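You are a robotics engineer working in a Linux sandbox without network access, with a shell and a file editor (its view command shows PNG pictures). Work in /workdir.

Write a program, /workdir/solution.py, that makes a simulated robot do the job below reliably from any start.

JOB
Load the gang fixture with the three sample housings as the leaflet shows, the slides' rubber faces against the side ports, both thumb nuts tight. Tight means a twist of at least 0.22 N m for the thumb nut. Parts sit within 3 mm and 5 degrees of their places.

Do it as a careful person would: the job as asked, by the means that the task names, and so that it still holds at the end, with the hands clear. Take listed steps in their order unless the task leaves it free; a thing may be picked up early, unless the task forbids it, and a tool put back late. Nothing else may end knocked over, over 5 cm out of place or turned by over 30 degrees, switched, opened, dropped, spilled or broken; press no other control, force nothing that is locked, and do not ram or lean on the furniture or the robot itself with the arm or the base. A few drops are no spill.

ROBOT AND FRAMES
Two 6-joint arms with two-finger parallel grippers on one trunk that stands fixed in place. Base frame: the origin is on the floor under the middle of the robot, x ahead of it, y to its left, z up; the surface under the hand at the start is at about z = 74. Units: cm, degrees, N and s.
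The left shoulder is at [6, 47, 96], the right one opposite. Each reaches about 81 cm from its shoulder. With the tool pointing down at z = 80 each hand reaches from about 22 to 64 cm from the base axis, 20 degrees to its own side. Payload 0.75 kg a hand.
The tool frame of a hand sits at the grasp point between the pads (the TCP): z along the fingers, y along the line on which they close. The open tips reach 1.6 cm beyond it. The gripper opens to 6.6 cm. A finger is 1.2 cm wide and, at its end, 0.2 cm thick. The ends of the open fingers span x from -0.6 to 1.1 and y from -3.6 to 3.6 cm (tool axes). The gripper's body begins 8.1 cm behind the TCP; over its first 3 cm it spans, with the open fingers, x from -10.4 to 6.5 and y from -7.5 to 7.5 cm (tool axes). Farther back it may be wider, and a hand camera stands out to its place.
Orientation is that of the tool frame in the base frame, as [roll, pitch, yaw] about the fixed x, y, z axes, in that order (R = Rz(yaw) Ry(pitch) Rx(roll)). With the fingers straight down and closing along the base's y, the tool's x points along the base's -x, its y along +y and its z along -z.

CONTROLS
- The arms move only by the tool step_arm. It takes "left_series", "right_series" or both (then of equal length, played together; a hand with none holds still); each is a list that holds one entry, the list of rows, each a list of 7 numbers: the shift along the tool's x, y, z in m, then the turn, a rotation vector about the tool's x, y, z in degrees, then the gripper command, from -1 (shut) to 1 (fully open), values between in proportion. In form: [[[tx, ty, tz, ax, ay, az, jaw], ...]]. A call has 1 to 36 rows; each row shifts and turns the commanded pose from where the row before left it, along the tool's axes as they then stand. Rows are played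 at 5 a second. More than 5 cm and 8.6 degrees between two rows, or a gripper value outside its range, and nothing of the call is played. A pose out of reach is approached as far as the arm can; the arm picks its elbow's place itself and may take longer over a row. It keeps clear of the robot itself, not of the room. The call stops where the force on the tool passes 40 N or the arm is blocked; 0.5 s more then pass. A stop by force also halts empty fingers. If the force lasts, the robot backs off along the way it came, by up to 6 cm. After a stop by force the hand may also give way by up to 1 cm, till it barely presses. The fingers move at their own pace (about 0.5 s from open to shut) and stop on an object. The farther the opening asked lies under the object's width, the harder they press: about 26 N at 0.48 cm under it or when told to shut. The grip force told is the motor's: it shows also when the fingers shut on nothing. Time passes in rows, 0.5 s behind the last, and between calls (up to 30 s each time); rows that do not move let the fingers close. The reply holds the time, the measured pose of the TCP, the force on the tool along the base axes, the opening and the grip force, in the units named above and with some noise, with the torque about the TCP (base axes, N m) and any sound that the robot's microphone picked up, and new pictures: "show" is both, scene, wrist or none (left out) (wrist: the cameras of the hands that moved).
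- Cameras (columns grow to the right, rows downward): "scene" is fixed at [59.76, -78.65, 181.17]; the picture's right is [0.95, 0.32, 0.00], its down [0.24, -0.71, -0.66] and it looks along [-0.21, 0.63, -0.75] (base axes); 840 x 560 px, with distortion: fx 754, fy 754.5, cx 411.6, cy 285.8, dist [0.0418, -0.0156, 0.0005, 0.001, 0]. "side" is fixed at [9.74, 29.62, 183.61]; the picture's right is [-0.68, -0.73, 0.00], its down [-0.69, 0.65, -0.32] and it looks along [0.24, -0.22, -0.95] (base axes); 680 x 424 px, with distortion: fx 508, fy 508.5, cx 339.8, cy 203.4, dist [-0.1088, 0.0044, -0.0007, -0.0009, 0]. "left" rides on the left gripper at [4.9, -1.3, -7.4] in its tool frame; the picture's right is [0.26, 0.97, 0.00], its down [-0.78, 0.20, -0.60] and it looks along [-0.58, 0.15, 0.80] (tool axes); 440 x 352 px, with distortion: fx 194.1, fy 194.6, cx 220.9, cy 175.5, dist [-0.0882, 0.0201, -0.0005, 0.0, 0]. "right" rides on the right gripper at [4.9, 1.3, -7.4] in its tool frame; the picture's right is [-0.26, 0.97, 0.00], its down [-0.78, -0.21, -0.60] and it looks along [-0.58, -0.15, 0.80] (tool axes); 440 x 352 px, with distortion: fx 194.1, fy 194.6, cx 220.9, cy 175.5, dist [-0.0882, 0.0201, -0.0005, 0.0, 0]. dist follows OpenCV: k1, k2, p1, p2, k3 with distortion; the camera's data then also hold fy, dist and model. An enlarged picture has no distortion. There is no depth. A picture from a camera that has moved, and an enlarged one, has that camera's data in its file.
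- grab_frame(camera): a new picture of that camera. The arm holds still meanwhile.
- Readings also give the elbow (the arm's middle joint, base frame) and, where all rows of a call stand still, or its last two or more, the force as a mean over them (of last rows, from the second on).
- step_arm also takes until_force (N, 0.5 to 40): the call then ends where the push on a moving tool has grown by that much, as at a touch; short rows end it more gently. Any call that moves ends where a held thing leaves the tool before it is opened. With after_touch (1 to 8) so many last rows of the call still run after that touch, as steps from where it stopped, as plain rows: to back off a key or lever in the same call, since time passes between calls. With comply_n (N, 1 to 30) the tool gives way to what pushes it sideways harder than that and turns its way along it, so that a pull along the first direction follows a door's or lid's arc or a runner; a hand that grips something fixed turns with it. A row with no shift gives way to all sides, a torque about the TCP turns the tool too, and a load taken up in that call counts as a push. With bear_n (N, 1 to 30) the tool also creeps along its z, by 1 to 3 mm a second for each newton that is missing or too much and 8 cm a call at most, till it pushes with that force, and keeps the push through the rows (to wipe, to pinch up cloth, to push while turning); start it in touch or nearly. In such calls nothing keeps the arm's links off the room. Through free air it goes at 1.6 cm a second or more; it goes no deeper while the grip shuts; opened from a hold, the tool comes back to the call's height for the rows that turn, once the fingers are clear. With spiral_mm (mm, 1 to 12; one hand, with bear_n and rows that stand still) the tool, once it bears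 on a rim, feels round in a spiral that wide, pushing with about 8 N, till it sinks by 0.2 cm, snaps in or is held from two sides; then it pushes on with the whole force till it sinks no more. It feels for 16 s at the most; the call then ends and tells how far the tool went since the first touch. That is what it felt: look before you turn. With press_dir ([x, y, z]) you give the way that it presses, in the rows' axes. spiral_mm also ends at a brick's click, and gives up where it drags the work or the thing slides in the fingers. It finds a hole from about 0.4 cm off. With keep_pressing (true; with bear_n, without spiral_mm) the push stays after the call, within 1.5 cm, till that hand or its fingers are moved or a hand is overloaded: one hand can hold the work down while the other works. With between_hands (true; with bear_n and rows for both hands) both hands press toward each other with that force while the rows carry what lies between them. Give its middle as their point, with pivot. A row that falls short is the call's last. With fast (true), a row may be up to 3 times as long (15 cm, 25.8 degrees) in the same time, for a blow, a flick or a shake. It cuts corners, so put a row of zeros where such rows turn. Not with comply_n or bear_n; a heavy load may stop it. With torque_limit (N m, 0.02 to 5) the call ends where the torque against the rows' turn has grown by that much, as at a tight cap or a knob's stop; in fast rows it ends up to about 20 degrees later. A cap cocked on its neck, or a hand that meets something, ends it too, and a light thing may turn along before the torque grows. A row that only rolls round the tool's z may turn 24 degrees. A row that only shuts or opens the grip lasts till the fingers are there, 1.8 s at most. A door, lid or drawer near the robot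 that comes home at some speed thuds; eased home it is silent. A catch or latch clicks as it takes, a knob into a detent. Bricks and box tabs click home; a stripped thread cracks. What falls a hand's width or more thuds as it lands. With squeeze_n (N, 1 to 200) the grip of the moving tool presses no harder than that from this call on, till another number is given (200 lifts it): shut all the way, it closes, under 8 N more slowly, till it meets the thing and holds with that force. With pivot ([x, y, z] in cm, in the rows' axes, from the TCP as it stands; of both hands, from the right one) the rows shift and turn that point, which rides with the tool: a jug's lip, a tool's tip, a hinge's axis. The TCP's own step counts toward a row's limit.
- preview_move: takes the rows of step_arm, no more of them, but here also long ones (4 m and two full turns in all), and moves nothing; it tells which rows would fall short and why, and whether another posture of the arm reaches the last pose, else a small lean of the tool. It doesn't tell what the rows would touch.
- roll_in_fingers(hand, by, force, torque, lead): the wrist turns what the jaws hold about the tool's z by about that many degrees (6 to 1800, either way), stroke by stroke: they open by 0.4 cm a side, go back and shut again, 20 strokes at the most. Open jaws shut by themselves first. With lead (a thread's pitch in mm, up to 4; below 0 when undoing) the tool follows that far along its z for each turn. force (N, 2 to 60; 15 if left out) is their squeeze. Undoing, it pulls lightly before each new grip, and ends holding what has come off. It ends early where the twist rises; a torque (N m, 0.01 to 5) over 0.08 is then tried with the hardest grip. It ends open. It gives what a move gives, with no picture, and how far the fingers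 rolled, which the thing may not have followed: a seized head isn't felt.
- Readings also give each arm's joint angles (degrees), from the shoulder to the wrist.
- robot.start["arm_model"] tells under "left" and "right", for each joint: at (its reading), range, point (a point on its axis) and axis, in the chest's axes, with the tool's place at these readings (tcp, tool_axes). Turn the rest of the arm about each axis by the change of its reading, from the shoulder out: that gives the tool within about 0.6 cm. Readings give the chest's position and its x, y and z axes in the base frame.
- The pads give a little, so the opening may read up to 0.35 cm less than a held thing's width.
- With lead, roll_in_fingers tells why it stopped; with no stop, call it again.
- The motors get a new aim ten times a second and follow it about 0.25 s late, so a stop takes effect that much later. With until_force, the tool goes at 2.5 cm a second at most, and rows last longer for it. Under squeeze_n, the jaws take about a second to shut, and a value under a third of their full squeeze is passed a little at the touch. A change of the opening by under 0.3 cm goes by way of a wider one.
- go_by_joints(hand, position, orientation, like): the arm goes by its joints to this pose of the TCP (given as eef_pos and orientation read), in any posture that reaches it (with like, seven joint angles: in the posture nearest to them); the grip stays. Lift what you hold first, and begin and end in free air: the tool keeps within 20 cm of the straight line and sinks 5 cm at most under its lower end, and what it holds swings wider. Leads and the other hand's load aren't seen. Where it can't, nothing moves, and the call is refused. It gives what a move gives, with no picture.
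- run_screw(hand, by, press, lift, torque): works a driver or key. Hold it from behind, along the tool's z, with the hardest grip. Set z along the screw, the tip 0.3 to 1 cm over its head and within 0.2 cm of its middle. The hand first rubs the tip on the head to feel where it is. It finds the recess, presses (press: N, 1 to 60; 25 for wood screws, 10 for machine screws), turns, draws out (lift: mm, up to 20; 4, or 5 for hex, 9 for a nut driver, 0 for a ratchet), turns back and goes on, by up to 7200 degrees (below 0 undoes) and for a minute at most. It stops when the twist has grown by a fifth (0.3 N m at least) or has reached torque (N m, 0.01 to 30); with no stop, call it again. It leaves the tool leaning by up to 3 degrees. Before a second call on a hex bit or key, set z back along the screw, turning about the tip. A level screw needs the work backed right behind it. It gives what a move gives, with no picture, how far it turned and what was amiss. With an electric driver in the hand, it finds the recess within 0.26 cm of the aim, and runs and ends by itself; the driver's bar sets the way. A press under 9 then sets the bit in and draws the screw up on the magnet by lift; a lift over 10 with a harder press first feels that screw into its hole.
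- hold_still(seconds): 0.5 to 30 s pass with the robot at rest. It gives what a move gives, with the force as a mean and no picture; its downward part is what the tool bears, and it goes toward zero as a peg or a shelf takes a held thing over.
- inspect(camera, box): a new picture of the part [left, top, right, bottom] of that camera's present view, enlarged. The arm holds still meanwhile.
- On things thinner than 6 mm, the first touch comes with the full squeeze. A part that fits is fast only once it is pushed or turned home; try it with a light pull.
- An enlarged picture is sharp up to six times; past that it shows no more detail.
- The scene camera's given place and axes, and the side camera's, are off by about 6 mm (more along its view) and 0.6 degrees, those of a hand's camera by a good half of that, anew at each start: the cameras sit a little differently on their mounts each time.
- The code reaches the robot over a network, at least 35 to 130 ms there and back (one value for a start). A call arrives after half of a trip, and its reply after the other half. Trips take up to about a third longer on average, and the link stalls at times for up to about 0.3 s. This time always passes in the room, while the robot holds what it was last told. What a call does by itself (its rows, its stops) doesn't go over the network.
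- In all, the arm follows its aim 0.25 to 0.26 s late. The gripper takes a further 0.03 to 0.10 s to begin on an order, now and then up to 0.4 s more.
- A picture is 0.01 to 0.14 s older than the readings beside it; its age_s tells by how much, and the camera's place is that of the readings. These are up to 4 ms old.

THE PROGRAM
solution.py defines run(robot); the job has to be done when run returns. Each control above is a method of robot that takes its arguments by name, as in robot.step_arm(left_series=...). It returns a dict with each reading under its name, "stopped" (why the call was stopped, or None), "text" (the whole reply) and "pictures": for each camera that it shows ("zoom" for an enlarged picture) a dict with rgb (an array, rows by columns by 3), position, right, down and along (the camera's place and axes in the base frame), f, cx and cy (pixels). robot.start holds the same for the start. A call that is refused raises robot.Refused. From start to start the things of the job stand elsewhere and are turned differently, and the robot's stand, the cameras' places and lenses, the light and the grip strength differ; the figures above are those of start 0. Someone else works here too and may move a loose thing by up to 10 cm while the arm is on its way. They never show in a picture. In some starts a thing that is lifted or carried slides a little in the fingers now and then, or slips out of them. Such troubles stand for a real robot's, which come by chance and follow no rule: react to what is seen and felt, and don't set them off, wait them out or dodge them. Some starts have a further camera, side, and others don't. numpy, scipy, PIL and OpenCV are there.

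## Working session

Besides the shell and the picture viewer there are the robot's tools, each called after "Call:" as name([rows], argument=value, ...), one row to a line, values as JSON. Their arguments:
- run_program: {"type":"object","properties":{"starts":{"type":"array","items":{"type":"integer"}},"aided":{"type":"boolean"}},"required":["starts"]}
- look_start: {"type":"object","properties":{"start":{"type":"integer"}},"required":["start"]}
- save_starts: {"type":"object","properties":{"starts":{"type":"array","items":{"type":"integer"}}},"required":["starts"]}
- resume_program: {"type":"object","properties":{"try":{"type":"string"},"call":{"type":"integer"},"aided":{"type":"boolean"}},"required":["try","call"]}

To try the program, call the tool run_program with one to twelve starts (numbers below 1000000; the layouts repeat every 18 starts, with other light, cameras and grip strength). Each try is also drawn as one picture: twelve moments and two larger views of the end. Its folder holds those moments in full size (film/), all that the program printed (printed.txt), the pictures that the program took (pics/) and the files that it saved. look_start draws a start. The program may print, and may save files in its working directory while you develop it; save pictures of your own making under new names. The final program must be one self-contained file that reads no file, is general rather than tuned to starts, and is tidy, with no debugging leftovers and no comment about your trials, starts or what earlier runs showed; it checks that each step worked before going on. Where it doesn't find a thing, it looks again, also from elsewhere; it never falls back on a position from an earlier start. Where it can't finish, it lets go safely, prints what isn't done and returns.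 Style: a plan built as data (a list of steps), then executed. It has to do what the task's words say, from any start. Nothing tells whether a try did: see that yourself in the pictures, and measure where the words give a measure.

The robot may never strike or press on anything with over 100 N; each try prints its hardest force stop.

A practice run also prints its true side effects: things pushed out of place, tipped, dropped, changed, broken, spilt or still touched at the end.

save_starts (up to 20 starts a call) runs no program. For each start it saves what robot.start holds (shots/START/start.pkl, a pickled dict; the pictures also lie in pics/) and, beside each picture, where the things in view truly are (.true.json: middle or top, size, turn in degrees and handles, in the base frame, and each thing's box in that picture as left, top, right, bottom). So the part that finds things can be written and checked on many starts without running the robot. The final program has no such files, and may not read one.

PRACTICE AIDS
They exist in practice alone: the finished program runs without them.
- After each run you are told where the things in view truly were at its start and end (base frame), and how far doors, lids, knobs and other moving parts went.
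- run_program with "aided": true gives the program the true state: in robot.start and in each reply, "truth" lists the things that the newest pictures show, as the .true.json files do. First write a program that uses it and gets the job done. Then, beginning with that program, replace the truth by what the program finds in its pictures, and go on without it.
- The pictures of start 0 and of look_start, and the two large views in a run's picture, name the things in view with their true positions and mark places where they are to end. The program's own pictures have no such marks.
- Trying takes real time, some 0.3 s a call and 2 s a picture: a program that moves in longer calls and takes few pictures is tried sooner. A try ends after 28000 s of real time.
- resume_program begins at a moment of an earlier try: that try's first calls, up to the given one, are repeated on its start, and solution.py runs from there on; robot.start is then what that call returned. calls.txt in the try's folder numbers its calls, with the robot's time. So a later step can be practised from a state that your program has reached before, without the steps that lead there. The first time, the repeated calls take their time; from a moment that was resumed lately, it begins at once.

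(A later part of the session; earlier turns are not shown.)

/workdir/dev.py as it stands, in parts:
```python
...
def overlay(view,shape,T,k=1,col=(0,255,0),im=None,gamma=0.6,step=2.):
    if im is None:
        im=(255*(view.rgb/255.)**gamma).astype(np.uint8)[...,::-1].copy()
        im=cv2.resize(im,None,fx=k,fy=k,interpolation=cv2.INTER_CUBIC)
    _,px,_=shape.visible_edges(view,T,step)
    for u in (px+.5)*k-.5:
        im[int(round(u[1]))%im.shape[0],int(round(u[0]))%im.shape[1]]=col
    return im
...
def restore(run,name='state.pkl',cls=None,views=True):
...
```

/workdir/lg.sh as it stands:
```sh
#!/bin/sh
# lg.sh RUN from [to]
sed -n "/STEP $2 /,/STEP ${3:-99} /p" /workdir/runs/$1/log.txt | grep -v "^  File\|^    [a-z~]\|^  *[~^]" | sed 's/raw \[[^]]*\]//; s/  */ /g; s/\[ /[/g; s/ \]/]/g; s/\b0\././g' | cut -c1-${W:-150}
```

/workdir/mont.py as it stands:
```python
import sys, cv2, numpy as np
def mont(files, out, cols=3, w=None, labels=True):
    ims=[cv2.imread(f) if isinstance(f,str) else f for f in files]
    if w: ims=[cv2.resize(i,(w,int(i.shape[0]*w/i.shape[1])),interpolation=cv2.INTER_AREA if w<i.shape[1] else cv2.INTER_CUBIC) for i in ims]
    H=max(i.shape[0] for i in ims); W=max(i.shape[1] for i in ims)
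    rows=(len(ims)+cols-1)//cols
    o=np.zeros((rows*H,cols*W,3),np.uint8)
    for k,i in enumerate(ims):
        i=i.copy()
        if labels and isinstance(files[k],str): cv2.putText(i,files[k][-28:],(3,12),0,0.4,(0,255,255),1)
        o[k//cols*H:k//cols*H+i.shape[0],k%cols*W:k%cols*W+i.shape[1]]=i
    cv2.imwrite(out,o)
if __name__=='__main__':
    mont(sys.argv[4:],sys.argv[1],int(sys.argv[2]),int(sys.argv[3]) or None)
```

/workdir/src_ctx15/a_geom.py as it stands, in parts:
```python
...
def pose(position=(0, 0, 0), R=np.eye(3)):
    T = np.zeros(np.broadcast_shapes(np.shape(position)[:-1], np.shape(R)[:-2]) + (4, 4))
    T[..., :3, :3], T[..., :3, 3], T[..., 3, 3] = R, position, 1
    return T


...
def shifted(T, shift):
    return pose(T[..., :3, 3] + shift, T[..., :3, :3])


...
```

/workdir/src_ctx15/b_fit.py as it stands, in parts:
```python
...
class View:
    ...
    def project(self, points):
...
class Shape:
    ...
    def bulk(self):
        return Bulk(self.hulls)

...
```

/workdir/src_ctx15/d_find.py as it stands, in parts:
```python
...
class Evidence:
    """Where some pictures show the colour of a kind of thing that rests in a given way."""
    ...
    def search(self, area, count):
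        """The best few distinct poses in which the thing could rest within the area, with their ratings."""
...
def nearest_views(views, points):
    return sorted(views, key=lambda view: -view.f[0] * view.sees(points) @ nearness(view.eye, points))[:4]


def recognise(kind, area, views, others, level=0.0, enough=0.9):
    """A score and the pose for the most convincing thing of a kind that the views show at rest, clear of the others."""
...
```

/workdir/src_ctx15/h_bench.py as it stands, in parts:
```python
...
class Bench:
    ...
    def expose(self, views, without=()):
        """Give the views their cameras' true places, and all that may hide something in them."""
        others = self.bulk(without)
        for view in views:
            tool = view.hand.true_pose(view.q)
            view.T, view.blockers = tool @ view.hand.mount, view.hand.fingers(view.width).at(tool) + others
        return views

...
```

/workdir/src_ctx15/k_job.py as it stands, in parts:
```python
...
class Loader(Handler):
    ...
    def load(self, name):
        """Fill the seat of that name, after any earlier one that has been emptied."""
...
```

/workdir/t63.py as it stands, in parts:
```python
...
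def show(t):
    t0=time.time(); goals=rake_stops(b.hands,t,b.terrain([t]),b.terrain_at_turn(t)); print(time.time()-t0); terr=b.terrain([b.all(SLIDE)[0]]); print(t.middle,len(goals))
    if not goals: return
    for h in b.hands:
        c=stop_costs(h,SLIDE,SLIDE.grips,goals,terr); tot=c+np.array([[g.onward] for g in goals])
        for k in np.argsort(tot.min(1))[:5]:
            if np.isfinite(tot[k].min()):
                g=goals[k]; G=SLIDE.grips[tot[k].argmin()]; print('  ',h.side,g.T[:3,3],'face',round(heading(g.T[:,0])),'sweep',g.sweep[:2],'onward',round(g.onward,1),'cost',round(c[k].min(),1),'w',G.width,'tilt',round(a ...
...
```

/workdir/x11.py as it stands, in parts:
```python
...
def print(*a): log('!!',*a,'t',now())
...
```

```bash
cd /workdir && W=150 ./lg.sh 045_start90 18 22 | grep -v "short\|judge\|trim\|ends\|guesses\|candidate" | head -90; python3 - <<'E'
import json,glob
f=sorted(glob.glob('/workdir/shots/0/pics/*scene*.true.json'))[0]
for t in json.load(open(f)) if isinstance(json.load(open(f)),list) else json.load(open(f))['things']:
    if 'nut' in t['name']: print(t)
E
grep -n "NUT\b" src/c_models.py | head; grep -n -A8 "def nut_shape" src/c_models.py
```

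```text
STEP 18 load bar t 647.8 cpu 69.45 MB 270
 carry left bar [-17.43 3.42 -.05] to bar [-1.03 . 12.43] sweep None tilt 8 yaw 180 w 3.0 cost .71 t 590.1
 look 84 bar 0 [.01 .02 . -.06 .05 .05] .95 157 .12
 line up [-.02 -.05 -.07]
 width 2.96 3.0 [-.14 -.07 -.07]
 look 85 bar 0 [.02 .06 .05 -.63 .03 .09] .93 129 2.85
 look 86 fixture 0 [-.02 -.03 -.05 -.02 . .03] .81 157 .34
 line up [.04 .02 -.01 .04 .02 .]
 insert .9 [-.01 . -1.67] [1.1, -.5, -.6]
 insert .9 [-.02 -.02 -.71] [.8, -1.0, .6]
 insert .9 [-.11 .03 -.21] [.5, -.3, 4.0]
 look 87 fixture 0 [-.07 .01 .1 .07 -.01 .13] .64 187 1.62
 look 87 fixture 1 [-.13 .01 .18 .11 -.01 .09] .66 199 .93
 look 87 bar 0 [.08 -.05 .14 .11 -.1 -.04] .99 123 1.14
 put off .17 .15
 TRUTH bar centre [-1. -.1 13.2] believed [-1.03 . 13.03] foot 12.6 yaw -90.0 tilt 0
STEP 19 load right nut t 682.1 cpu 71.04 MB 271
 carry left nut [-13.12 23.89 .] to None [-16. -11.5 .] sweep None tilt 0 yaw 90 w 3.28 cost 9.51 t 682.1
 look 88 nut 0 [.01 -.04 -.08 .01 .01 .] .71 184 .42
 look 88 nut 1 [.02 -.04 -.11 -.04 -.06 .01] .76 193 .34
 line up [.08 -.07 .02]
 width 3.29 3.28 [.01 -.09 .01]
 look 89 nut 0 [.04 -.01 .09 -.01 -.01 .] .78 190 .55
 line up [-. -.12 -.06]
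 set down [. -.06 .04]
 look 90 nut 0 [-.15 .05 -.08 . -.02 .] .75 191 .67
 TRUTH nut centre [-16. -11.5 .9] believed [-16.15 -11.45 .82] foot .0 yaw -106.0 tilt 0
 carry right nut [-16.15 -11.45 -.08] to right nut [-1.03 -15.5 14.48] sweep None tilt 0 yaw 90 w 3.28 cost 2.57 t 654.9
 look 91 nut 0 [-.03 -.04 -.03 . .01 .] .73 183 .1
 look 91 nut 1 [-.04 -.03 -.05 .05 .08 .03] .78 197 .1
 line up [.05 .01 .17]
 width 3.29 3.28 [.01 -.06 .2]
 look 92 nut 0 [.02 -.05 .05 -.03 .03 .] .68 167 .4
 look 92 nut 1 [.05 -.06 .01 -1.47 -1.55 -.13] .81 205 2.12
 look 93 fixture 0 [-.1 -.04 . .05 .03 .03] .77 277 .6
 line up [.18 .11 .]
 line up [.05 -.05 .02]
 insert .9 [.02 -.15 -.11] [11.4, 12.1, 3.8]
 insert .9 [-.01 -.15 -.11] [-9.0, -9.3, 1.7]
 insert 1.3 [-.12 -.29 -.11] [-10.7, -10.6, 1.8]
 insert 1.7 [-.14 -.3 -.09] [7.1, 7.4, 14.0]
 stroke 102.8 .29 [-.92 -15.28 16.54] .04 3.29 None
 thread .6 [-.1 -.37 -.15] 7.7
 line up [.03 .02 .05]
 stroke 329.6 1.2 [-1.08 -15.62 15.95] .07 3.22 None
 line up [-.04 .03 -.14]
 stroke 329.9 2.12 [-1.02 -15.61 16.11] .09 3.24 None
 line up [.03 -.01 .]
 stroke 329.6 3.03 [-.97 -15.57 16.18] .05 3.16 None
 line up [-.01 -.1 -.14]
 stroke 329.6 3.95 [-.93 -15.54 16.22] .12 3.17 None
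 line up [-.04 -.02 -.07]
 stroke 329.8 4.86 [-1.02 -15.65 17.29] .09 3.2 None
 TRUTH nut centre [-1. -15.5 15.3] believed [-1.03 -15.5 15.38] foot 14.4 yaw 109.0 tilt 0
STEP 20 load left nut t 850.0 cpu 74.85 MB 273
 carry left nut [-13.03 34.9 .] to left nut [-1.03 15.5 14.48] sweep None tilt 0 yaw 90 w 3.28 cost .68 t 716.1
 look 94 nut 0 [.02 -.05 -.09 -. .01 -.] .72 194 .65
 look 94 nut 1 [.03 -.05 -.13 -.03 -.05 -.02] .74 199 .42
 line up [.15 -.07 -.08]
 width 3.29 3.28 [.1 -.05 -.03]
 look 95 nut 0 [-.01 .05 .03 -.01 -.01 .01] .81 188 .28
 look 96 fixture 0 [.04 .04 .06 -.04 -.03 .08] .82 193 .66
 line up [-.05 .01 -.04]
 insert .9 [-.02 -.06 .04] [-3.5, 1.4, 5.4]
 stroke 159.3 .44 [-.91 15.53 16.54] .1 3.23 None
 thread .6 [-. .06 .11] 4.9
 stroke 329.5 1.36 [-.95 15.54 16.42] .08 3.21 None
 stroke 329.7 2.27 [-.96 15.52 16.36] .18 3.19 None
 stroke 329.5 3.19 [-1.04 15.54 16.33] .12 3.2 None
 stroke 330.0 4.11 [-1.02 15.53 16.31] .07 3.17 None
 stroke 329.9 5.02 [-1.04 15.55 16.27] .11 3.2 None
 TRUTH nut centre [-1. 15.5 14.8] believed [-1.03 15.5 15.38] foot 13.9 yaw 155.0 tilt 0
STEP 21 tighten left nut t 957.9 cpu 76.04 MB 273
 line up [. .07 .01]
 stroke 110.3 5.33 [-1.05 15.54 15.98] .16 3.17 None
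 line up [-.07 -.05 -.09]
 stroke 331.3 6.25 [-.97 15.53 16.04] .09 3.29 None
 stroke 271.0 7.0 [-1.09 15.47 15.86] -.35 3.28 STOP
 line up [.05 -.06 -.07]
 stroke 3.0 7.01 [-1.09 15.63 16.09] -.28 3.23 STOP
!! The left nut takes .3 N m after 7.0 turns. t 1037.1
STEP 22 tighten right nut t 1037.1 cpu 76.22 MB 273
{'name': 'thumb nut', 'centre': [33.9, 34.8, 74.9], 'size': [3.4, 3.4, 1.8], 'yaw': -1.0, 'tilt': 0, 'foot_top_z': [74.0, 75.8], 'box': [454, 196, 471, 211]}
{'name': 'thumb nut', 'centre': [33.9, 45.8, 74.9], 'size': [3.4, 3.4, 1.8], 'yaw': 168.0, 'tilt': 0, 'foot_top_z': [74.0, 75.8], 'box': [469, 164, 485, 178]}
275:NUT = Kind("nut", nut_shape(), ANY, (-9, 0.3), (-9, -0.47), **ROUND, grips=round_grips(0.6, 3.28, loose=True) + end_grips(1.8)
95:def nut_shape():
96-    profile = [(0.82, 0), (0.82, 0.6), (1.65, 0.6), (1.62, 1.8)]
97-    return Shape().lathe([0, 0, 0], profile, rings=(0, 2, 3)).ring(1.8 * UP, 0.43)
98-
99-
100-def bar_shape():
101-    """Origin under the middle; the length lies along y."""
102-    s = Shape().box((-1.5, 1.5), (-17, 17), (0, 1.2))
103-    for y, z, _ in box_corners(NESTS + STUDS, (0, 1.2), (0,)):
```

```bash
cd /workdir && cat > t79.py <<'E'
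import re,glob,sys
for d in sorted(glob.glob('runs/0[34]*_start*')):
    try: L=open(d+'/log.txt',errors='ignore').read().split('\n')
    except: continue
    step=None; out={}
    for l in L:
        m=re.match(r'STEP (\d+) (\w+) (\w+) ?(\w*)',l)
        if m: step=(m.group(2),m.group(3),m.group(4),m.group(1)); continue
        if not step or step[2]!='nut' or step[0]=='fetch': continue
        o=out.setdefault(step[1],[])
        n=re.findall(r'-?\d+\.?\d*',l)
        if 'thread' in l: o.append(f'th({float(n[1]):.2f},{float(n[2]):.2f},{float(n[3]):.2f})')
        if 'TRUTH nut' in l and float(n[2])>10 and abs(float(n[1])-float(n[4]))<2: o.append('z'+n[2])
        if 'stroke' in l and step[0]=='tighten': o.append((f'|{step[3]}:' if not any(x.startswith('|'+step[3]) for x in o) else '')+str(int(float(n[0])))+('!' if 'STOP' in l else ''))
    for k,o in out.items():
        if o: print(d[5:],k[0],' '.join(o).replace('0.','.'))
E
python3 t79.py | tail -64
```

```text
033_start6 l z14.76 |21:112 329 195! 6! |23:8!
034_start10 r z14.8
034_start13 r z14.8 |22:110 289! 16! |24:15!
034_start13 l z14.8 |21:110 330 183! 4! |23:22!
034_start14 r z14.8
034_start4 r z14.8 |22:110 203! 11! |24:13!
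034_start4 l z14.8 |21:111 331 143! 21! |23:2!
034_start8 r z14.8 |22:109 231! 64! |24:1!
034_start8 l z14.8 |21:111 330 163! 8! |23:9!
034_start9 r z14.8 |22:109 301! 9! |24:6!
034_start9 l z14.8 |21:111 331 17! |23:17!
039_start1 r th(-.01,.02,.21) z14.8
039_start1 l th(-.18,-.04,-.46) th(-.58,.30,-.09) th(-.18,-.32,.11) z14.8 |21:109 329
039_start11 r th(-.17,-.33,.13) z14.8 |22:109 200! 23! |24:24!
039_start11 l th(.03,.12,.18) z14.8 |21:111 329 138! 13! |23:13!
039_start14 r th(-.09,-.17,.29) z14.8 |22:109 214! 23! |24:20!
039_start14 l th(-.15,-.08,.17) z14.8 |21:110 330 76! 4! |23:4!
039_start17 r th(.00,.01,.11) z14.8 |22:109 236! 50! |24:19!
039_start17 l th(.05,.11,.14) z14.8 |21:111 331 160! 8! |23:5!
040_start36 r th(-.07,-.04,-.05) z14.8 |22:109 273! 58! |24:1!
040_start36 l th(.06,-.09,.18) z14.8 |21:111 331 178! 12! |23:6!
040_start38 r th(.21,.04,.05) z14.8 |22:109 250! 40! |24:10!
040_start38 l th(.00,.10,.18) z14.8 |21:109 329 206! 2! |23:1!
040_start39 r th(-.02,.01,.27) z14.8 |22:109 229! 12! |24:3!
040_start39 l th(.11,-.06,.22) z14.8 |21:110 328 74! 12! |23:11!
040_start40 r th(.14,.10,.01) z14.9 |22:110 309! 25! |24:6!
040_start40 l th(.07,.02,.22) z14.8 |21:111 331 196! 9! |23:1!
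040_start42 r th(.11,-.14,.02) z14.8 |22:109 208! 31! |24:3!
040_start42 l th(.16,-.05,.17) z14.8 |21:112 329 147! 20! |23:2!
040_start44 r th(.42,-.21,-.02) th(.04,-.39,.05) z14.8 |22:109 300! 77! |24:20!
040_start44 l th(.16,.03,.14) z14.8 |21:111 330 206! 15! |23:1!
040_start46 r th(.18,.19,.22) z15.2 |22:109 329 328 329 141! 66! |24:4!
040_start46 l th(-.25,-.11,.08) z14.8 |21:110 329 266! 11! |23:3!
042_start59 r th(-.20,-.21,.12) z14.8 |22:110 13! |24:15!
042_start59 l th(-.01,.03,.17) z14.8 |21:110 330 166! 21! |23:15!
042_start61 r th(-.10,.03,.10) z14.8 |22:109 237! 13! |24:3!
042_start61 l th(-.18,.06,-.01) z15.2 |21:109 329 329 330 330 330 56! 2! |23:1!
042_start63 r th(.11,-.03,.11) z14.8 |22:109 219! 3! |24:51!
042_start63 l th(.14,-.06,.18) z14.8 |21:111 331 177! 13! |23:11!
042_start65 r th(-.43,-.14,.09) z15.4 z15.4 z15.4
042_start66 r th(-.05,.15,.16) z14.8 |22:109 272! 6! |24:21!
042_start66 l th(.11,-.07,.08) z14.8 |21:111 331 162! 5! |23:2!
042_start68 r th(-.12,-.21,-.01) z14.8 |22:109 198! 62! |24:2!
042_start68 l th(-.01,-.03,.01) z14.8 |21:110 330 95! 28! |23:1!
042_start69 r th(.18,.20,-.03) z14.8 |22:110 245! 25! |24:7!
042_start69 l th(.05,.02,.19) z14.8 |21:110 329 199! 12! |23:13!
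042_start70 r th(.00,.20,.19) z14.8 |22:110 195! 4! |24:6!
042_start70 l th(-.16,.17,.21) z14.8 |21:110 329 149! 18! |23:7!
042_start71 r th(.11,.01,.09) z14.8 |22:109 225! 48! |24:19!
042_start71 l th(.18,.06,.18) z14.8 |21:110 330 141! 6! |23:1!
045_start85 r th(-.09,-.21,.22) z14.8 |22:109 247! 32! |24:2!
045_start85 l th(.17,-.10,.21) z14.8 |21:110 331 156! 2! |23:1!
045_start86 r th(-.03,-.05,.20) z14.8 |22:110 220! 39! |24:6!
045_start86 l th(-.01,-.02,.12) z14.8 |21:110 330 125! 3! |23:1!
045_start87 r th(.21,.05,.22) z14.9 |22:109 328 149! 6! |24:4!
045_start87 l th(.13,.09,.20) z14.8 |21:110 330 233! 4! |23:3!
045_start88 r th(-.09,-.06,.15) z14.8 |22:110 229! 21! |24:6!
045_start88 l th(.20,-.06,.28) z14.8 |21:111 331 177! 3! |23:1!
045_start90 r th(-.10,-.37,-.15) z15.3 |22:109 142! 68! |24:108 329 329 107! 108 269! 45!
045_start90 l th(-.00,.06,.11) z14.8 |21:110 331 271! 3! |23:3!
045_start91 r th(-.03,.00,.17) z14.8 |22:109 48! |24:16!
045_start91 l th(-.04,-.02,.13) z15. |21:109 329 329 329 93! 6! |23:2!
045_start92 r th(.11,.07,.07) z14.8 |22:109 290! 105! |24:22!
045_start92 l th(.03,-.02,.16) z14.8 |21:111 329 196! 21! |23:21!
```

```bash
cd /workdir && cat > t80.py <<'E'
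import re,glob,sys
for d in sorted(glob.glob(f'runs/{sys.argv[1]}_start*')):
    try: L=open(d+'/log.txt',errors='ignore').read().split('\n')
    except: continue
    cur=None; out=[]
    for l in L:
        if ' carry ' in l:
            m=re.search(r'carry (\w+) slide .* to (\w+) slide .*tilt (\d+) yaw (-?\d+)',l)
            cur=[f'{m.group(1)[0]}>{m.group(2)[0]} t{m.group(3)} y{m.group(4)}:'] if m else None
            if cur: out.append(cur); last=None
            continue
        if cur is None: continue
        n=re.findall(r'-?\d+\.?\d*',l)
        if ' insert ' in l: last=float(n[3])
        if 'fixture 0' in l and not any(x.startswith('f') for x in cur): cur.append('f'+n[-2])
        if 'peck' in l or (' look ' in l and last is not None) or l.startswith('!!'):
            if last is not None: cur.append(f'{-last:.1f}' if last<-1.9 else 'ok'); last=None
            if l.startswith('!!'): cur.append('!'+l[9:40]); cur=None
    print(d[5:],' | '.join(' '.join(c) for c in out))
E
python3 t80.py '04[025]'
```

```text
040_start36 l>m t30 y0: f94 ok | l>l t42 y0: f22 ok | r>r t48 y0: f112 ok
040_start37 l>m t53 y70: f0 ok | l>l t42 y90: f0 ok | r>r t42 y99: f0 ok
040_start38 l>m t16 y-90: f520 ok | l>l t8 y0: f259 ok | r>r t48 y0: f153 ok
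040_start39 l>m t53 y74: f0 ok | l>l t42 y90: f0 3.9 ok | r>r t45 y90: f0 ok | r>r t42 y99: f0 ok | l>l t42 y90: f0 ok
040_start40 l>m t48 y0: !the left arm was stopped: stopp | l>m t23 y90: f310 ok | l>l t8 y90: f378 ok | r>r t36 y0: !the slide has slid in the finge | r>r t42 y-1: f179 9.3 !the slide has slid in the finge | r>r t36 y0: f290 ok
040_start41 l>m t42 y90: f34 3.8 2.4 ok | l>l t23 y90: f146 ok | r>r t42 y90: f0 ok
040_start42 l>m t8 y0: f380 ok | l>l t16 y0: f153 ok | l>r t23 y0: f90 ok
040_start44 l>m t16 y90: f400 ok | l>l t8 y90: f334 8.7 ok | r>r t42 y106: f0 8.8 2.6 2.6 2.6 2.7 2.6 ok
040_start45 l>m t16 y90: f393 ok | l>l t0 y0: f299 3.8 ok | r>r t42 y0: f196 3.9 3.9 3.6 !the slide has slid in the finge | r>r t42 y0: !the slide has slid in the finge | r>r t49 y-1: f146 3.8 9.0 3.8 3.8 3.9 !the slide has slid in the finge | r>r t54 y0: f95 3.8 3.9 3.9 4.0 3.8 4.0 ok
040_start46 l>m t48 y0: f23 3.6 !the slide has slid in the finge | l>l t44 y-1: f24 3.9 2.2 2.2 ok | l>m t36 y90: f61 ok | l>l t23 y90: f69 ok | r>r t42 y99: f0 ok
040_start49 l>m t16 y90: f497 ok | l>l t0 y90: f517 ok | r>r t48 y0: f140 ok | l>l t0 y90: f493 ok
042_start55 l>m t53 y70: f0 ok | l>l t42 y90: f0 ok | r>r t42 y99: f0 9.2 ok
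042_start59 l>m t36 y-90: f322 ok | l>l t36 y180: f271 ok | r>r t42 y90: f0 ok | r>r t48 y180: f13 !the right arm was stopped: stop | r>r t48 y180: f17 3.6 ok
042_start61 l>m t53 y70: f0 8.8 ok | l>l t42 y90: f0 ok | r>r t42 y99: f0 ok
042_start63 l>m t16 y90: f433 ok | l>l t0 y0: f319 ok | r>r t42 y0: f225 ok
042_start65 l>m t53 y70: f0 2.7 ok | l>l t42 y90: f0 ok | r>r t42 y99: f0 ok
042_start66 r>m t42 y0: !the slide has slid in the finge | r>m t51 y-1: f159 9.0 3.9 3.9 3.9 3.9 3.8 3.9 !the middle slide does not go in | l>m t16 y90: f393 ok | l>l t0 y0: f296 ok | r>r t23 y90: f141 ok
042_start67 
042_start68 l>m t53 y74: f0 8.9 !the slide has slid in the finge | l>m t53 y74: f0 ok | l>l t42 y90: f0 ok | r>r t45 y90: f0 ok
042_start69 l>m t42 y0: f45 ok | l>l t0 y0: f284 ok | r>r t48 y0: f135 ok
042_start70 l>m t48 y0: f29 3.6 ok | l>l t8 y90: f417 ok | r>r t48 y0: f140 ok
042_start71 r>m t42 y0: f242 ok | l>l t8 y90: f333 ok | r>r t23 y90: f126 ok
045_start84 
045_start85 l>m t16 y90: f470 ok | l>l t8 y90: f389 ok | r>r t48 y0: f155 ok
045_start86 l>m t53 y74: f0 9.0 !the left arm does not reach tha | l>m t53 y74: !the slide has slid in the finge | l>m t53 y74: f0 ok | l>l t42 y90: f0 ok | r>r t45 y90: f0 ok
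045_start87 l>m t42 y0: f39 ok | l>l t8 y90: f408 ok | r>r t48 y0: f132 ok | l>l t0 y90: f477 ok
045_start88 l>m t16 y90: f460 ok | l>l t8 y0: f277 ok | r>r t48 y0: !the slide has slid in the finge | r>r t57 y-2: f87 3.8 3.9 9.0 3.8 3.9 3.7 3.9 !the right slide does not go in  | r>r t48 y0: f173 ok
045_start89 r>m t42 y0: f256 ok | l>l t8 y90: f421 ok | r>r t23 y90: f105 ok
045_start90 l>m t30 y0: f92 ok | l>l t42 y0: f21 ok | r>r t48 y0: f143 ok
045_start91 l>m t53 y70: f0 ok | l>l t42 y90: f0 ok | r>r t42 y99: f0 ok
045_start92 l>m t42 y0: f48 ok | l>l t8 y90: f393 ok | r>r t48 y0: f145 ok
045_start93 l>m t53 y74: f0 8.9 8.9 !the slide has slid in the finge
045_start94 
045_start95 l>m t42 y90: f39 ok | l>l t23 y90: !the slide has slid in the finge | l>l t23 y90: f166 ok | r>r t42 y90: f9 8.8 4.3 4.0 !the slide has slid in the finge | r>r t48 y91: f0 ok | r>r t42 y99: f0 ok | r>r t42 y99: f0 4.0 4.0 !the slide has slid in the finge | r>r t47 y97: f0 2.5 2.8 2.6 2.7 2.4 !the slide has slid in the finge | r>r t54 y97: f0 2.6 2.6 2.6 2.6 2.5 4.0 4.0 !the slide has slid in the finge
```

```bash
cd /workdir && python3 - <<'E'
import pickle,glob,numpy as np
np.set_printoptions(precision=2,suppress=True,linewidth=170)
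S=[]
for f in glob.glob('runs/04[25]_start*/step*.pkl'):
    for h in pickle.load(open(f,'rb'))['hands'].values(): S.append(h['sag'])
S=np.array(S); print(len(S)); print(np.percentile(S,[0,1,5,50,95,99,100],axis=0))
E
sed -n '/^class Grip/,$p' src/c_models.py | cut -c1-175
```

```text
834
[[-0.76 -3.82 -5.38 -0.92 -1.65 -1.44]
 [-0.46 -2.2  -3.42 -0.46 -0.94 -0.94]
 [-0.27 -1.86 -1.87 -0.27 -0.64 -0.55]
 [-0.02 -1.13 -0.54 -0.01 -0.06 -0.01]
 [ 0.21 -0.18  0.29  0.28  0.63  0.46]
 [ 0.37  0.42  0.91  0.51  1.67  0.8 ]
 [ 0.44  1.19  2.48  1.12  2.59  1.17]]
class Gripper:
    """The gripper's shape in the tool frame at one opening."""

    FINGER = np.array([(0.85, 0, 1.62), (-0.22, 0, 1.62), (0.85, 0.2, 1.62), (-0.22, 0.2, 1.62),
                       (2.1, 0.3, -4.1), (-2.3, 0.4, -5.1), (2.0, 2.2, -3.6), (-2.3, 2.3, -5.1)])

    def __init__(self, sign, width):
        carriage = box_corners((-2.5, 2.7), (0.35, 3.0), (-7.6, -4.4))
        jaws = [(part + width / 2 * Y) * [1, k, 1] for part in (self.FINGER, carriage) for k in (-1, 1)]
        rail = ((-1.9, 1.9), (-7.5, 7.5), (-10.2, -7.65)), ((-3.4, 3.2), (-6.3, 6.3), (-11, -9))
        camera = (4.3, 6.5), (1.3 * sign - 1.2, 1.3 * sign + 1.2), (-9.4, -6.9)
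        block = (-10.9, -6), (-2.2, 2.2), (-14.5, -9.45)
        wrist = ((-6, 2.7), (-2.7, 2.7), (-16, -10)), ((-4, 4), (-4, 4), (-24, -16))
        hulls = jaws + [box_corners(*limits) for limits in (*rail, camera, block, *wrist)]
        self.fingers = Bulk(jaws).grown(0.12)
        self.corners, self.tips, self.body = np.vstack(hulls), surface_points(hulls[:2], 0.6), surface_points(hulls, 1.5)
        self.tips, self.body = self.tips[self.tips[:, 2] > -2], self.body[self.body[:, 2] < -1.5]


gripper = cache(Gripper)


class Grip:
    """A way to hold a thing: the tool's pose in the thing's frame, with the fingertips down to a given level.

    A loose grip is good for moving a thing about the table, but not for seating it. With a standoff, the
    fingers first stop that far short of their level.
    """

    def __init__(self, place, level, width, yaw, tilt, depth=0.4, cost=0.0, lean=0.0, across=0.3, loose=False, standoff=0.0):
        self.width, self.cost, self.loose, self.standoff, self.settled = width, cost, loose, standoff, self
        self.pad = np.array([across, 0, 1.62 - depth])
        R = rot_z(yaw) @ rot_x(lean) @ rot_y(180 - tilt)
        height = level + depth * abs(R[2, 2]) + 0.55 * abs(R[2, 0]) + (width + PLAY) / 2 * abs(R[2, 1])
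        self.T = pose(np.r_[place, height] - R @ self.pad, R)

    def changed(self, T, loose):
        grip = copy(self)
        grip.T, grip.loose, grip.settled = T, loose or self.loose, grip
        return grip

    def askew(self, angles):
        """This grip, taken with the tool turned a little; the thing falls into line with the pads as they shut."""
        settled = self.changed(self.T @ twisted(pose(), np.r_[0, 0, 0, angles * Y], self.pad), True)
        grip = self.changed(settled.T @ twisted(pose(), np.r_[0, 0, 0, angles * (X + UP)], self.pad), True)
        grip.settled, grip.cost = settled, self.cost + 6 + norm(angles) / 3
        return grip


class Kind:
    """A kind of thing: its shape, its colour, the ways it can rest on the table and those to grip it.

    The colour is given by limits on hue, saturation and lightness, all relative to the table's.
    """

    def __init__(self, name, shape, hue, saturation, lightness, turns=1, lying=(), grips=()):
        self.name, self.shape = name, shape
        self.grips = list(filter(self.admits, grips))
        self.hue, self.saturation, self.lightness = hue, saturation, lightness
        self.symmetries = pose(R=rot_z(np.arange(turns) * 360 / turns))
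        self.size = float(np.ptp(shape.corners, axis=0).max())
        self.small, self.rests = self.size < 5, []
        for R in (np.eye(3), *lying):
            self.rests.append(pose(-np.r_[(R @ shape.middle)[:2], (shape.corners @ R[2]).min()], R))

    def __str__(self):
        return self.name

    def admits(self, grip):
        return self.shape.bulk.gaps(apply(grip.T, gripper(0, grip.width + PLAY).body), 1).min() > 0.25

    @cached_property
    def odd_grips(self):
        """Many more grips, for where none of the usual ones has room."""
        random = np.random.default_rng(0)
        grips = [self.grips[k % len(self.grips)].askew(random.uniform(-1, 1, 3) * [9, 7, 14]) for k in range(1200)]
        return list(filter(self.admits, grips))

    def probes(self, rest):
        """Points inside the thing as it rests so, and points just beside it."""
        margin, corners, bulk = 0.5 + 0.05 * self.size, apply(rest, self.shape.corners), self.shape.bulk.at(rest)
        points = np.random.default_rng(0).uniform(corners.min(0) - margin * (X + Y), corners.max(0) + margin * (X + Y), (9000, 3))
        gaps = bulk.gaps(points, 2 * margin)
        beside = ~bulk.grown(0.3 * margin).hides(1000 * UP, points - 50 * UP) & (gaps < margin)
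        return spread_out(points[gaps < -0.05][:200], 48), spread_out(points[beside][:300], 64)

    @cached_property
    def surface(self):
        return surface_points(self.shape.hulls, 1.0)

    def tint(self, colours):
        hue, saturation, lightness = colours
        return (within(hue, self.hue, 8) * within(saturation, self.saturation, 0.06)
                * within(lightness, self.lightness, 0.2))


def round_grips(level, width, **options):
    tilts = both_ways(0, 10, 20, 28, 35, 42, 49, 56, 72, 90, 108, 130, 140, 180)
    return [Grip((0, 0), level, width, 0, tilt, **options) for tilt in tilts]


def end_grips(length):
    """Grips from end to end on a round thing that lies on its side."""
    return [Grip((0, 0), -PLAY / 2, length, yaw, 0, 0.55, 2, lean, loose=True) for yaw in (0, 7.5) for lean in (-90, 90)]


def shroud_grips():
    """Grips on the top of a housing's shroud, from either side: they set a fallen housing on its foot."""
    return [Grip((x, 0.55 * side), 8.5 + 0.3 * (tilt > 75), width, yaw, -side * np.sign(yaw) * tilt, 0.5, 2 + 2 * (tilt > 75),
                 loose=True, standoff=0.45)
            for side, x, width in ((1, -6.03, 2.75), (-1, -5.58, 3.7))
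            for yaw in (-90, 90) for tilt in (30, 38, 45, 52, 60, 73, 90)]


def flat_grips():
    """Grips on either end of a slide that lies flat; those on its lower end serve to turn it."""
    grips = [Grip((-0.4 * k * np.sign(tilt), 0), 8.8, 4.38, 90 - 90 * k, tilt, 0.5, 2, loose=abs(tilt) > 60)
             for k in (-1, 1) for tilt in both_ways(36, 45, 54, 72, 90, 108, 126)]
    return grips + [grip.changed(end_over(10.6) @ grip.T, True) for grip in grips]


def end_over(length):
    return pose(length * UP, rot_x(180))


PLAY = 1.0
TILTS = both_ways(0, 8, 16, 23, 30, 36, 42, 48)
ROUND = dict(turns=24, lying=(rot_y(90), rot_y(180)))
ANY = (-999, 999)
HOUSING = Kind("housing", housing_shape(), (-105, -50), (0.11, 0.55), (-0.6, 9), lying=(rot_x(93), rot_x(-93), rot_y(11.5)),
               grips=[Grip((-2.6, 0), 6.65, 3.08, yaw, tilt, 0.8) for yaw in (0, 180) for tilt in TILTS] + shroud_grips())
SLIDE = Kind("slide", slide_shape(), (-28, 15), (0.45, 9), ANY, lying=(rot_y(90), rot_y(-90), rot_x(90), rot_x(-90)),
             grips=[Grip((0, 0), 9.25, 1.2, yaw, tilt, 0.5) for yaw in (-90, 90) for tilt in TILTS]
             + [Grip((0, 0), 8.8, 4.38, yaw, tilt, 0.7) for yaw in (0, 180) for tilt in TILTS + both_ways(54, 60)]
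             + [Grip((0, 0), 8.95, 4.5, yaw + skew, tilt, 1.1, 1 + (skew / 12) ** 2) for yaw in (0, 180)
                for skew in both_ways(9, 16, 20, 25) for tilt in both_ways(42, 48, 53, 56)] + flat_grips())
SLEEVE = Kind("sleeve", sleeve_shape(), (-62, -32), (0.55, 9), ANY, **ROUND, grips=round_grips(1.1, 2.8) + end_grips(1.85))
NIPPLE = Kind("nipple", nipple_shape(), (-95, -62), (0.45, 9), ANY, **ROUND, grips=round_grips(1.55, 2.2) + end_grips(3.7)
              + [Grip((0, 0), 2.62, 1.0, yaw, tilt, 0.3, 2, loose=True)
                 for yaw in (0, 7.5) for tilt in both_ways(*range(28, 57, 4))])
NUT = Kind("nut", nut_shape(), ANY, (-9, 0.3), (-9, -0.47), **ROUND, grips=round_grips(0.6, 3.28, loose=True) + end_grips(1.8)
           + [Grip((0, 0), 0.5, 3.28, 0, tilt, 0.6, abs(tilt), across=0) for tilt in both_ways(0, 1.5, 3, 4.5, 6)])
BAR = Kind("bar", bar_shape(), (110, 165), (0.3, 9), ANY, turns=2,
           grips=[Grip((0, y), 0.12, 3.0, 90, tilt, 0.5, 1.5 * abs(y) + abs(lean) / 3, lean, loose=bool(lean))
                  for y in both_ways(0, 1, 2, 3) for tilt in TILTS for lean in both_ways(0, 7) if not lean * tilt])
FIXTURE = Kind("fixture", fixture_shape(), ANY, (-9, 0.3), (-9, -0.55))
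NEST_BLOCK = Kind("nests", Shape().box((-7.1, 8.1), (-12.6, 12.6), (PLATE, 4.0)), ANY, (-9, 0.3), (-9, -0.55))
LEAFLET = Kind("leaflet", leaflet_shape(), ANY, (-9, 0.25), (0.15, 9))
SLIDE_HOLDER = Kind("slide holder", Shape().box((-6.8, 6.8), (-3.2, 3.2), (0, 3)), ANY, (-9, 0.2), (0.2, 9), turns=2)
NIPPLE_HOLDER = Kind("nipple holder", Shape().box((-6.8, 6.8), (-2, 2), (0, 2)), ANY, (-9, 0.2), (0.2, 9), turns=2)
HOLDERS = {SLIDE: SLIDE_HOLDER, NIPPLE: NIPPLE_HOLDER}
BLOCKED = Kind("blocked place", Shape().box((-4, 4), (-4, 4), (0, 0.1)), ANY, ANY, ANY)
PORT_RIM = port_shape()
PORT_RIM.hulls = HOUSING.shape.hulls
```

```bash
cd /workdir && python3 - <<'E'
import pickle,glob,numpy as np
np.set_printoptions(precision=2,suppress=True,linewidth=170)
s=pickle.load(open('shots/0/start.pkl','rb'))
for j in s['arm_model']['left']['joints'] if 'joints' in s['arm_model']['left'] else s['arm_model']['left']: print(j if not isinstance(j,dict) else j.get('range'))
for f in sorted(glob.glob('runs/04[25]_start*/step*.pkl'),key=lambda f:(f.split('/')[1],int(f.split('step')[1][:-4]))):
    for k,h in pickle.load(open(f,'rb'))['hands'].items():
        if abs(h['sag']-[0,-1,-.5,0,0,0]).max()>2: print(f[5:],k,h['sag'],h['aim'].round())
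E
cat > t81.py <<'E'
from dev import *
b=restore('045_start94'); views=b.views[:24]
b.things=[t for t in b.things if t.kind is not NIPPLE_HOLDER]
print([(t.kind.name,t.T[:3,3]) for t in b.things if t.kind is NIPPLE])
area=[[-2,-37],[9,-27]]
b.expose(views)
for level in (0,0.8):
    for rest in shifted(np.array(NIPPLE.rests),level*UP):
        print(level,[(round(r,2),T[:3,3]) for r,T in Evidence(NIPPLE,rest,views).search(area,2)])
    print(recognise(NIPPLE,area,views,b.bulk(),level))
near=nearest_views(views,np.array([[3.5,-31.8,2.6]]))
ims=[]
for v in near:
    im=overlay(v,NIPPLE.shape,pose([3.5,-31.8,.8]),4,step=1); u=(v.project(np.array([[3.5,-31.8,2.6]]))[0]*4).astype(int)
    im=cv2.copyMakeBorder(im,150,150,150,150,0); ims.append(im[u[1]:u[1]+300,u[0]:u[0]+300])
cv2.imwrite('tmp/show.png',np.hstack(ims))
E
python3 t81.py
```

```text
at
range
point
axis
slides
tcp
tool_axes
042_start61/step20.pkl right [ 0.12  0.35 -3.41 -0.23  1.96 -0.94] [ 33.  52.  22.   2.  96. 165.]
042_start61/step21.pkl right [ 0.31  0.62 -2.89 -0.16  1.44 -0.68] [-15.   2.  86.  -0.  91. -16.]
042_start61/step22.pkl right [ 0.31  0.62 -2.89 -0.16  1.44 -0.68] [-15.   2.  86.  -0.  91. -16.]
042_start63/step17.pkl right [-0.11 -0.27 -3.28 -0.06  1.37  0.07] [55. 55. 30.  2. 54. -7.]
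042_start63/step18.pkl right [-0.01 -0.79 -2.76 -0.07  0.85  0.13] [-15.   1.  87.  -0.  89. -15.]
042_start63/step19.pkl right [-0.01 -0.79 -2.76 -0.07  0.85  0.13] [-15.   1.  87.  -0.  89. -15.]
042_start63/step20.pkl right [ 0.06  0.53 -4.54 -0.21  2.26 -0.48] [ 48.  51.  25.  -3.  98. 165.]
042_start63/step21.pkl right [ 0.44  0.14 -4.02 -0.15  1.74 -0.16] [-15.   2.  86.  -0.  90. -16.]
042_start63/step22.pkl right [ 0.44  0.14 -4.02 -0.15  1.74 -0.16] [-15.   2.  86.  -0.  90. -16.]
042_start65/step19.pkl left [-0.05 -3.82  2.48 -0.03 -1.59  1.17] [ -31.   51.   34.  -35.   73. -115.]
042_start68/step7.pkl right [-0.54  0.02 -2.97  0.13  0.98 -0.33] [ 42.  50.  39. -10.  76.  48.]
042_start68/step12.pkl right [-0.53 -0.34 -3.03  0.61  0.73 -0.97] [ 41.  53.  38. -34.  54.  58.]
042_start68/step13.pkl right [-0.3  -0.34 -2.51  0.4   0.31 -0.45] [-16.   1.  87.   1.  89. -16.]
042_start68/step14.pkl right [-0.51  0.09 -3.42  0.31  1.52 -0.42] [45. 55. 31. -9. 57. 23.]
042_start68/step17.pkl right [-0.76 -0.29 -2.67  0.54  1.05 -0.37] [42. 51. 37.  5. 53.  1.]
042_start68/step18.pkl right [-0.52 -0.35 -2.83  0.38  1.07 -0.27] [39. 50. 33. -7. 74. 29.]
042_start68/step20.pkl right [-0.39  1.19 -5.38  0.23  2.59  0.02] [ 32.  54.  21.   2. 100. 165.]
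042_start68/step21.pkl right [-0.39  0.93 -4.86  0.17  2.07 -0.5 ] [-16.   3.  85.   0.  91. -15.]
042_start68/step22.pkl right [-0.39  0.93 -4.86  0.17  2.07 -0.5 ] [-16.   3.  85.   0.  91. -15.]
042_start69/step21.pkl right [ 0.24 -0.11 -2.55  0.06  0.47 -0.76] [-15.   1.  88.   0.  89. -16.]
042_start69/step22.pkl right [ 0.24 -0.11 -2.55  0.06  0.47 -0.76] [-15.   1.  88.   0.  89. -16.]
042_start69/step25.pkl right [-0.23 -0.24 -2.96 -0.01  0.51  0.42] [  47.   48.   30.   -2.   97. -157.]
042_start71/step16.pkl right [ 0.08 -2.35  1.52  0.1  -1.65  0.01] [ 58.  54.  33.  10.  57. 159.]
045_start91/step19.pkl left [ 0.26  0.45 -4.56  0.26  1.86 -1.38] [ -32.   57.   26.  -31.   77. -120.]
045_start91/step21.pkl left [-0.08  0.83 -4.59 -0.08  2.28 -0.03] [-34.  58.  25.  -2. 102. -75.]
[('nipple', array([-12.55, -35.24,   0.07])), ('nipple', array([-11.23, -30.78,   0.  ]))]
0 [(0.31, array([  3.53, -31.92,   0.  ]))]
0 [(0.16, array([  5.43, -31.61,   1.1 ])), (0.16, array([  3.78, -33.42,   1.1 ]))]
0 [(0.34, array([  3.54, -31.92,   3.7 ]))]
(np.float64(0.5858475193461814), array([[ -1.  ,  -0.  ,   0.  ,   3.47],
       [ -0.  ,   1.  ,   0.  , -31.37],
       [ -0.  ,   0.  ,  -1.  ,   3.7 ],
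       [  0.  ,   0.  ,   0.  ,   1.  ]]))
0.8 [(0.41, array([  3.33, -31.73,   0.8 ]))]
0.8 [(0.31, array([  2.03, -30.69,   1.9 ])), (0.31, array([  3.06, -33.62,   1.9 ]))]
0.8 [(0.42, array([  3.53, -31.99,   4.5 ]))]
(0.0, None)
```

View /workdir/tmp/show.png

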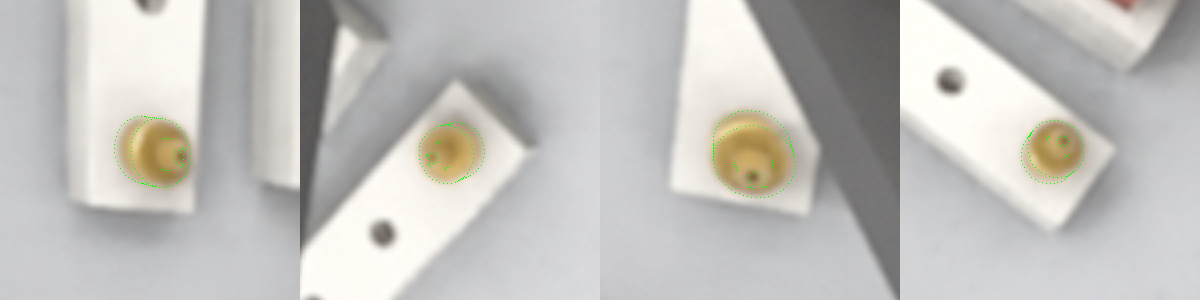

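```bash
cd /workdir && python3 - <<'E'
import pickle
s=pickle.load(open('shots/0/start.pkl','rb')); print(s['arm_model']['left']['range'], s['arm_model']['right']['range'])
E
cat ed.py; sed -n '/^def swing_shape/,$p' src/b_fit.py | head -40
```

```text
[[-175.0, 175.0], [-104.0, 70.0], [0.0, 0.0], [2.0, 178.0], [-175.0, 175.0], [-105.0, 126.0], [-175.0, 175.0]] [[-175.0, 175.0], [-104.0, 70.0], [0.0, 0.0], [2.0, 178.0], [-175.0, 175.0], [-105.0, 126.0], [-175.0, 175.0]]
def sub(f,a,b,n=1):
    p='/workdir/src/'+f if '/' not in f else f; s=open(p).read()
    assert s.count(a)>=1,(f,a[:60],'missing')
    assert n!=1 or s.count(a)==1,(f,a[:60],'not unique')
    open(p,'w').write(s.replace(a,b))
def between(f,a,b,new):
    p='/workdir/src/'+f; s=open(p).read(); i=s.index(a); j=s.index(b,i+1) if b else len(s)
    open(p,'w').write(s[:i]+new+s[j:])
def swing_shape(views, shape, T0, spread, centre, turns=TIPS):
    """The best of many fits, each with the shape turned about the centre by another of these rotation vectors."""
    fits = [fit_shape(views, shape, twisted(T0, np.r_[0, 0, 0, vector], centre), spread, centre) for vector in turns]
    return fits[np.argmax([fit.merit - 0.002 * fit.count * norm(vector) for fit, vector in zip(fits, turns)])]
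```

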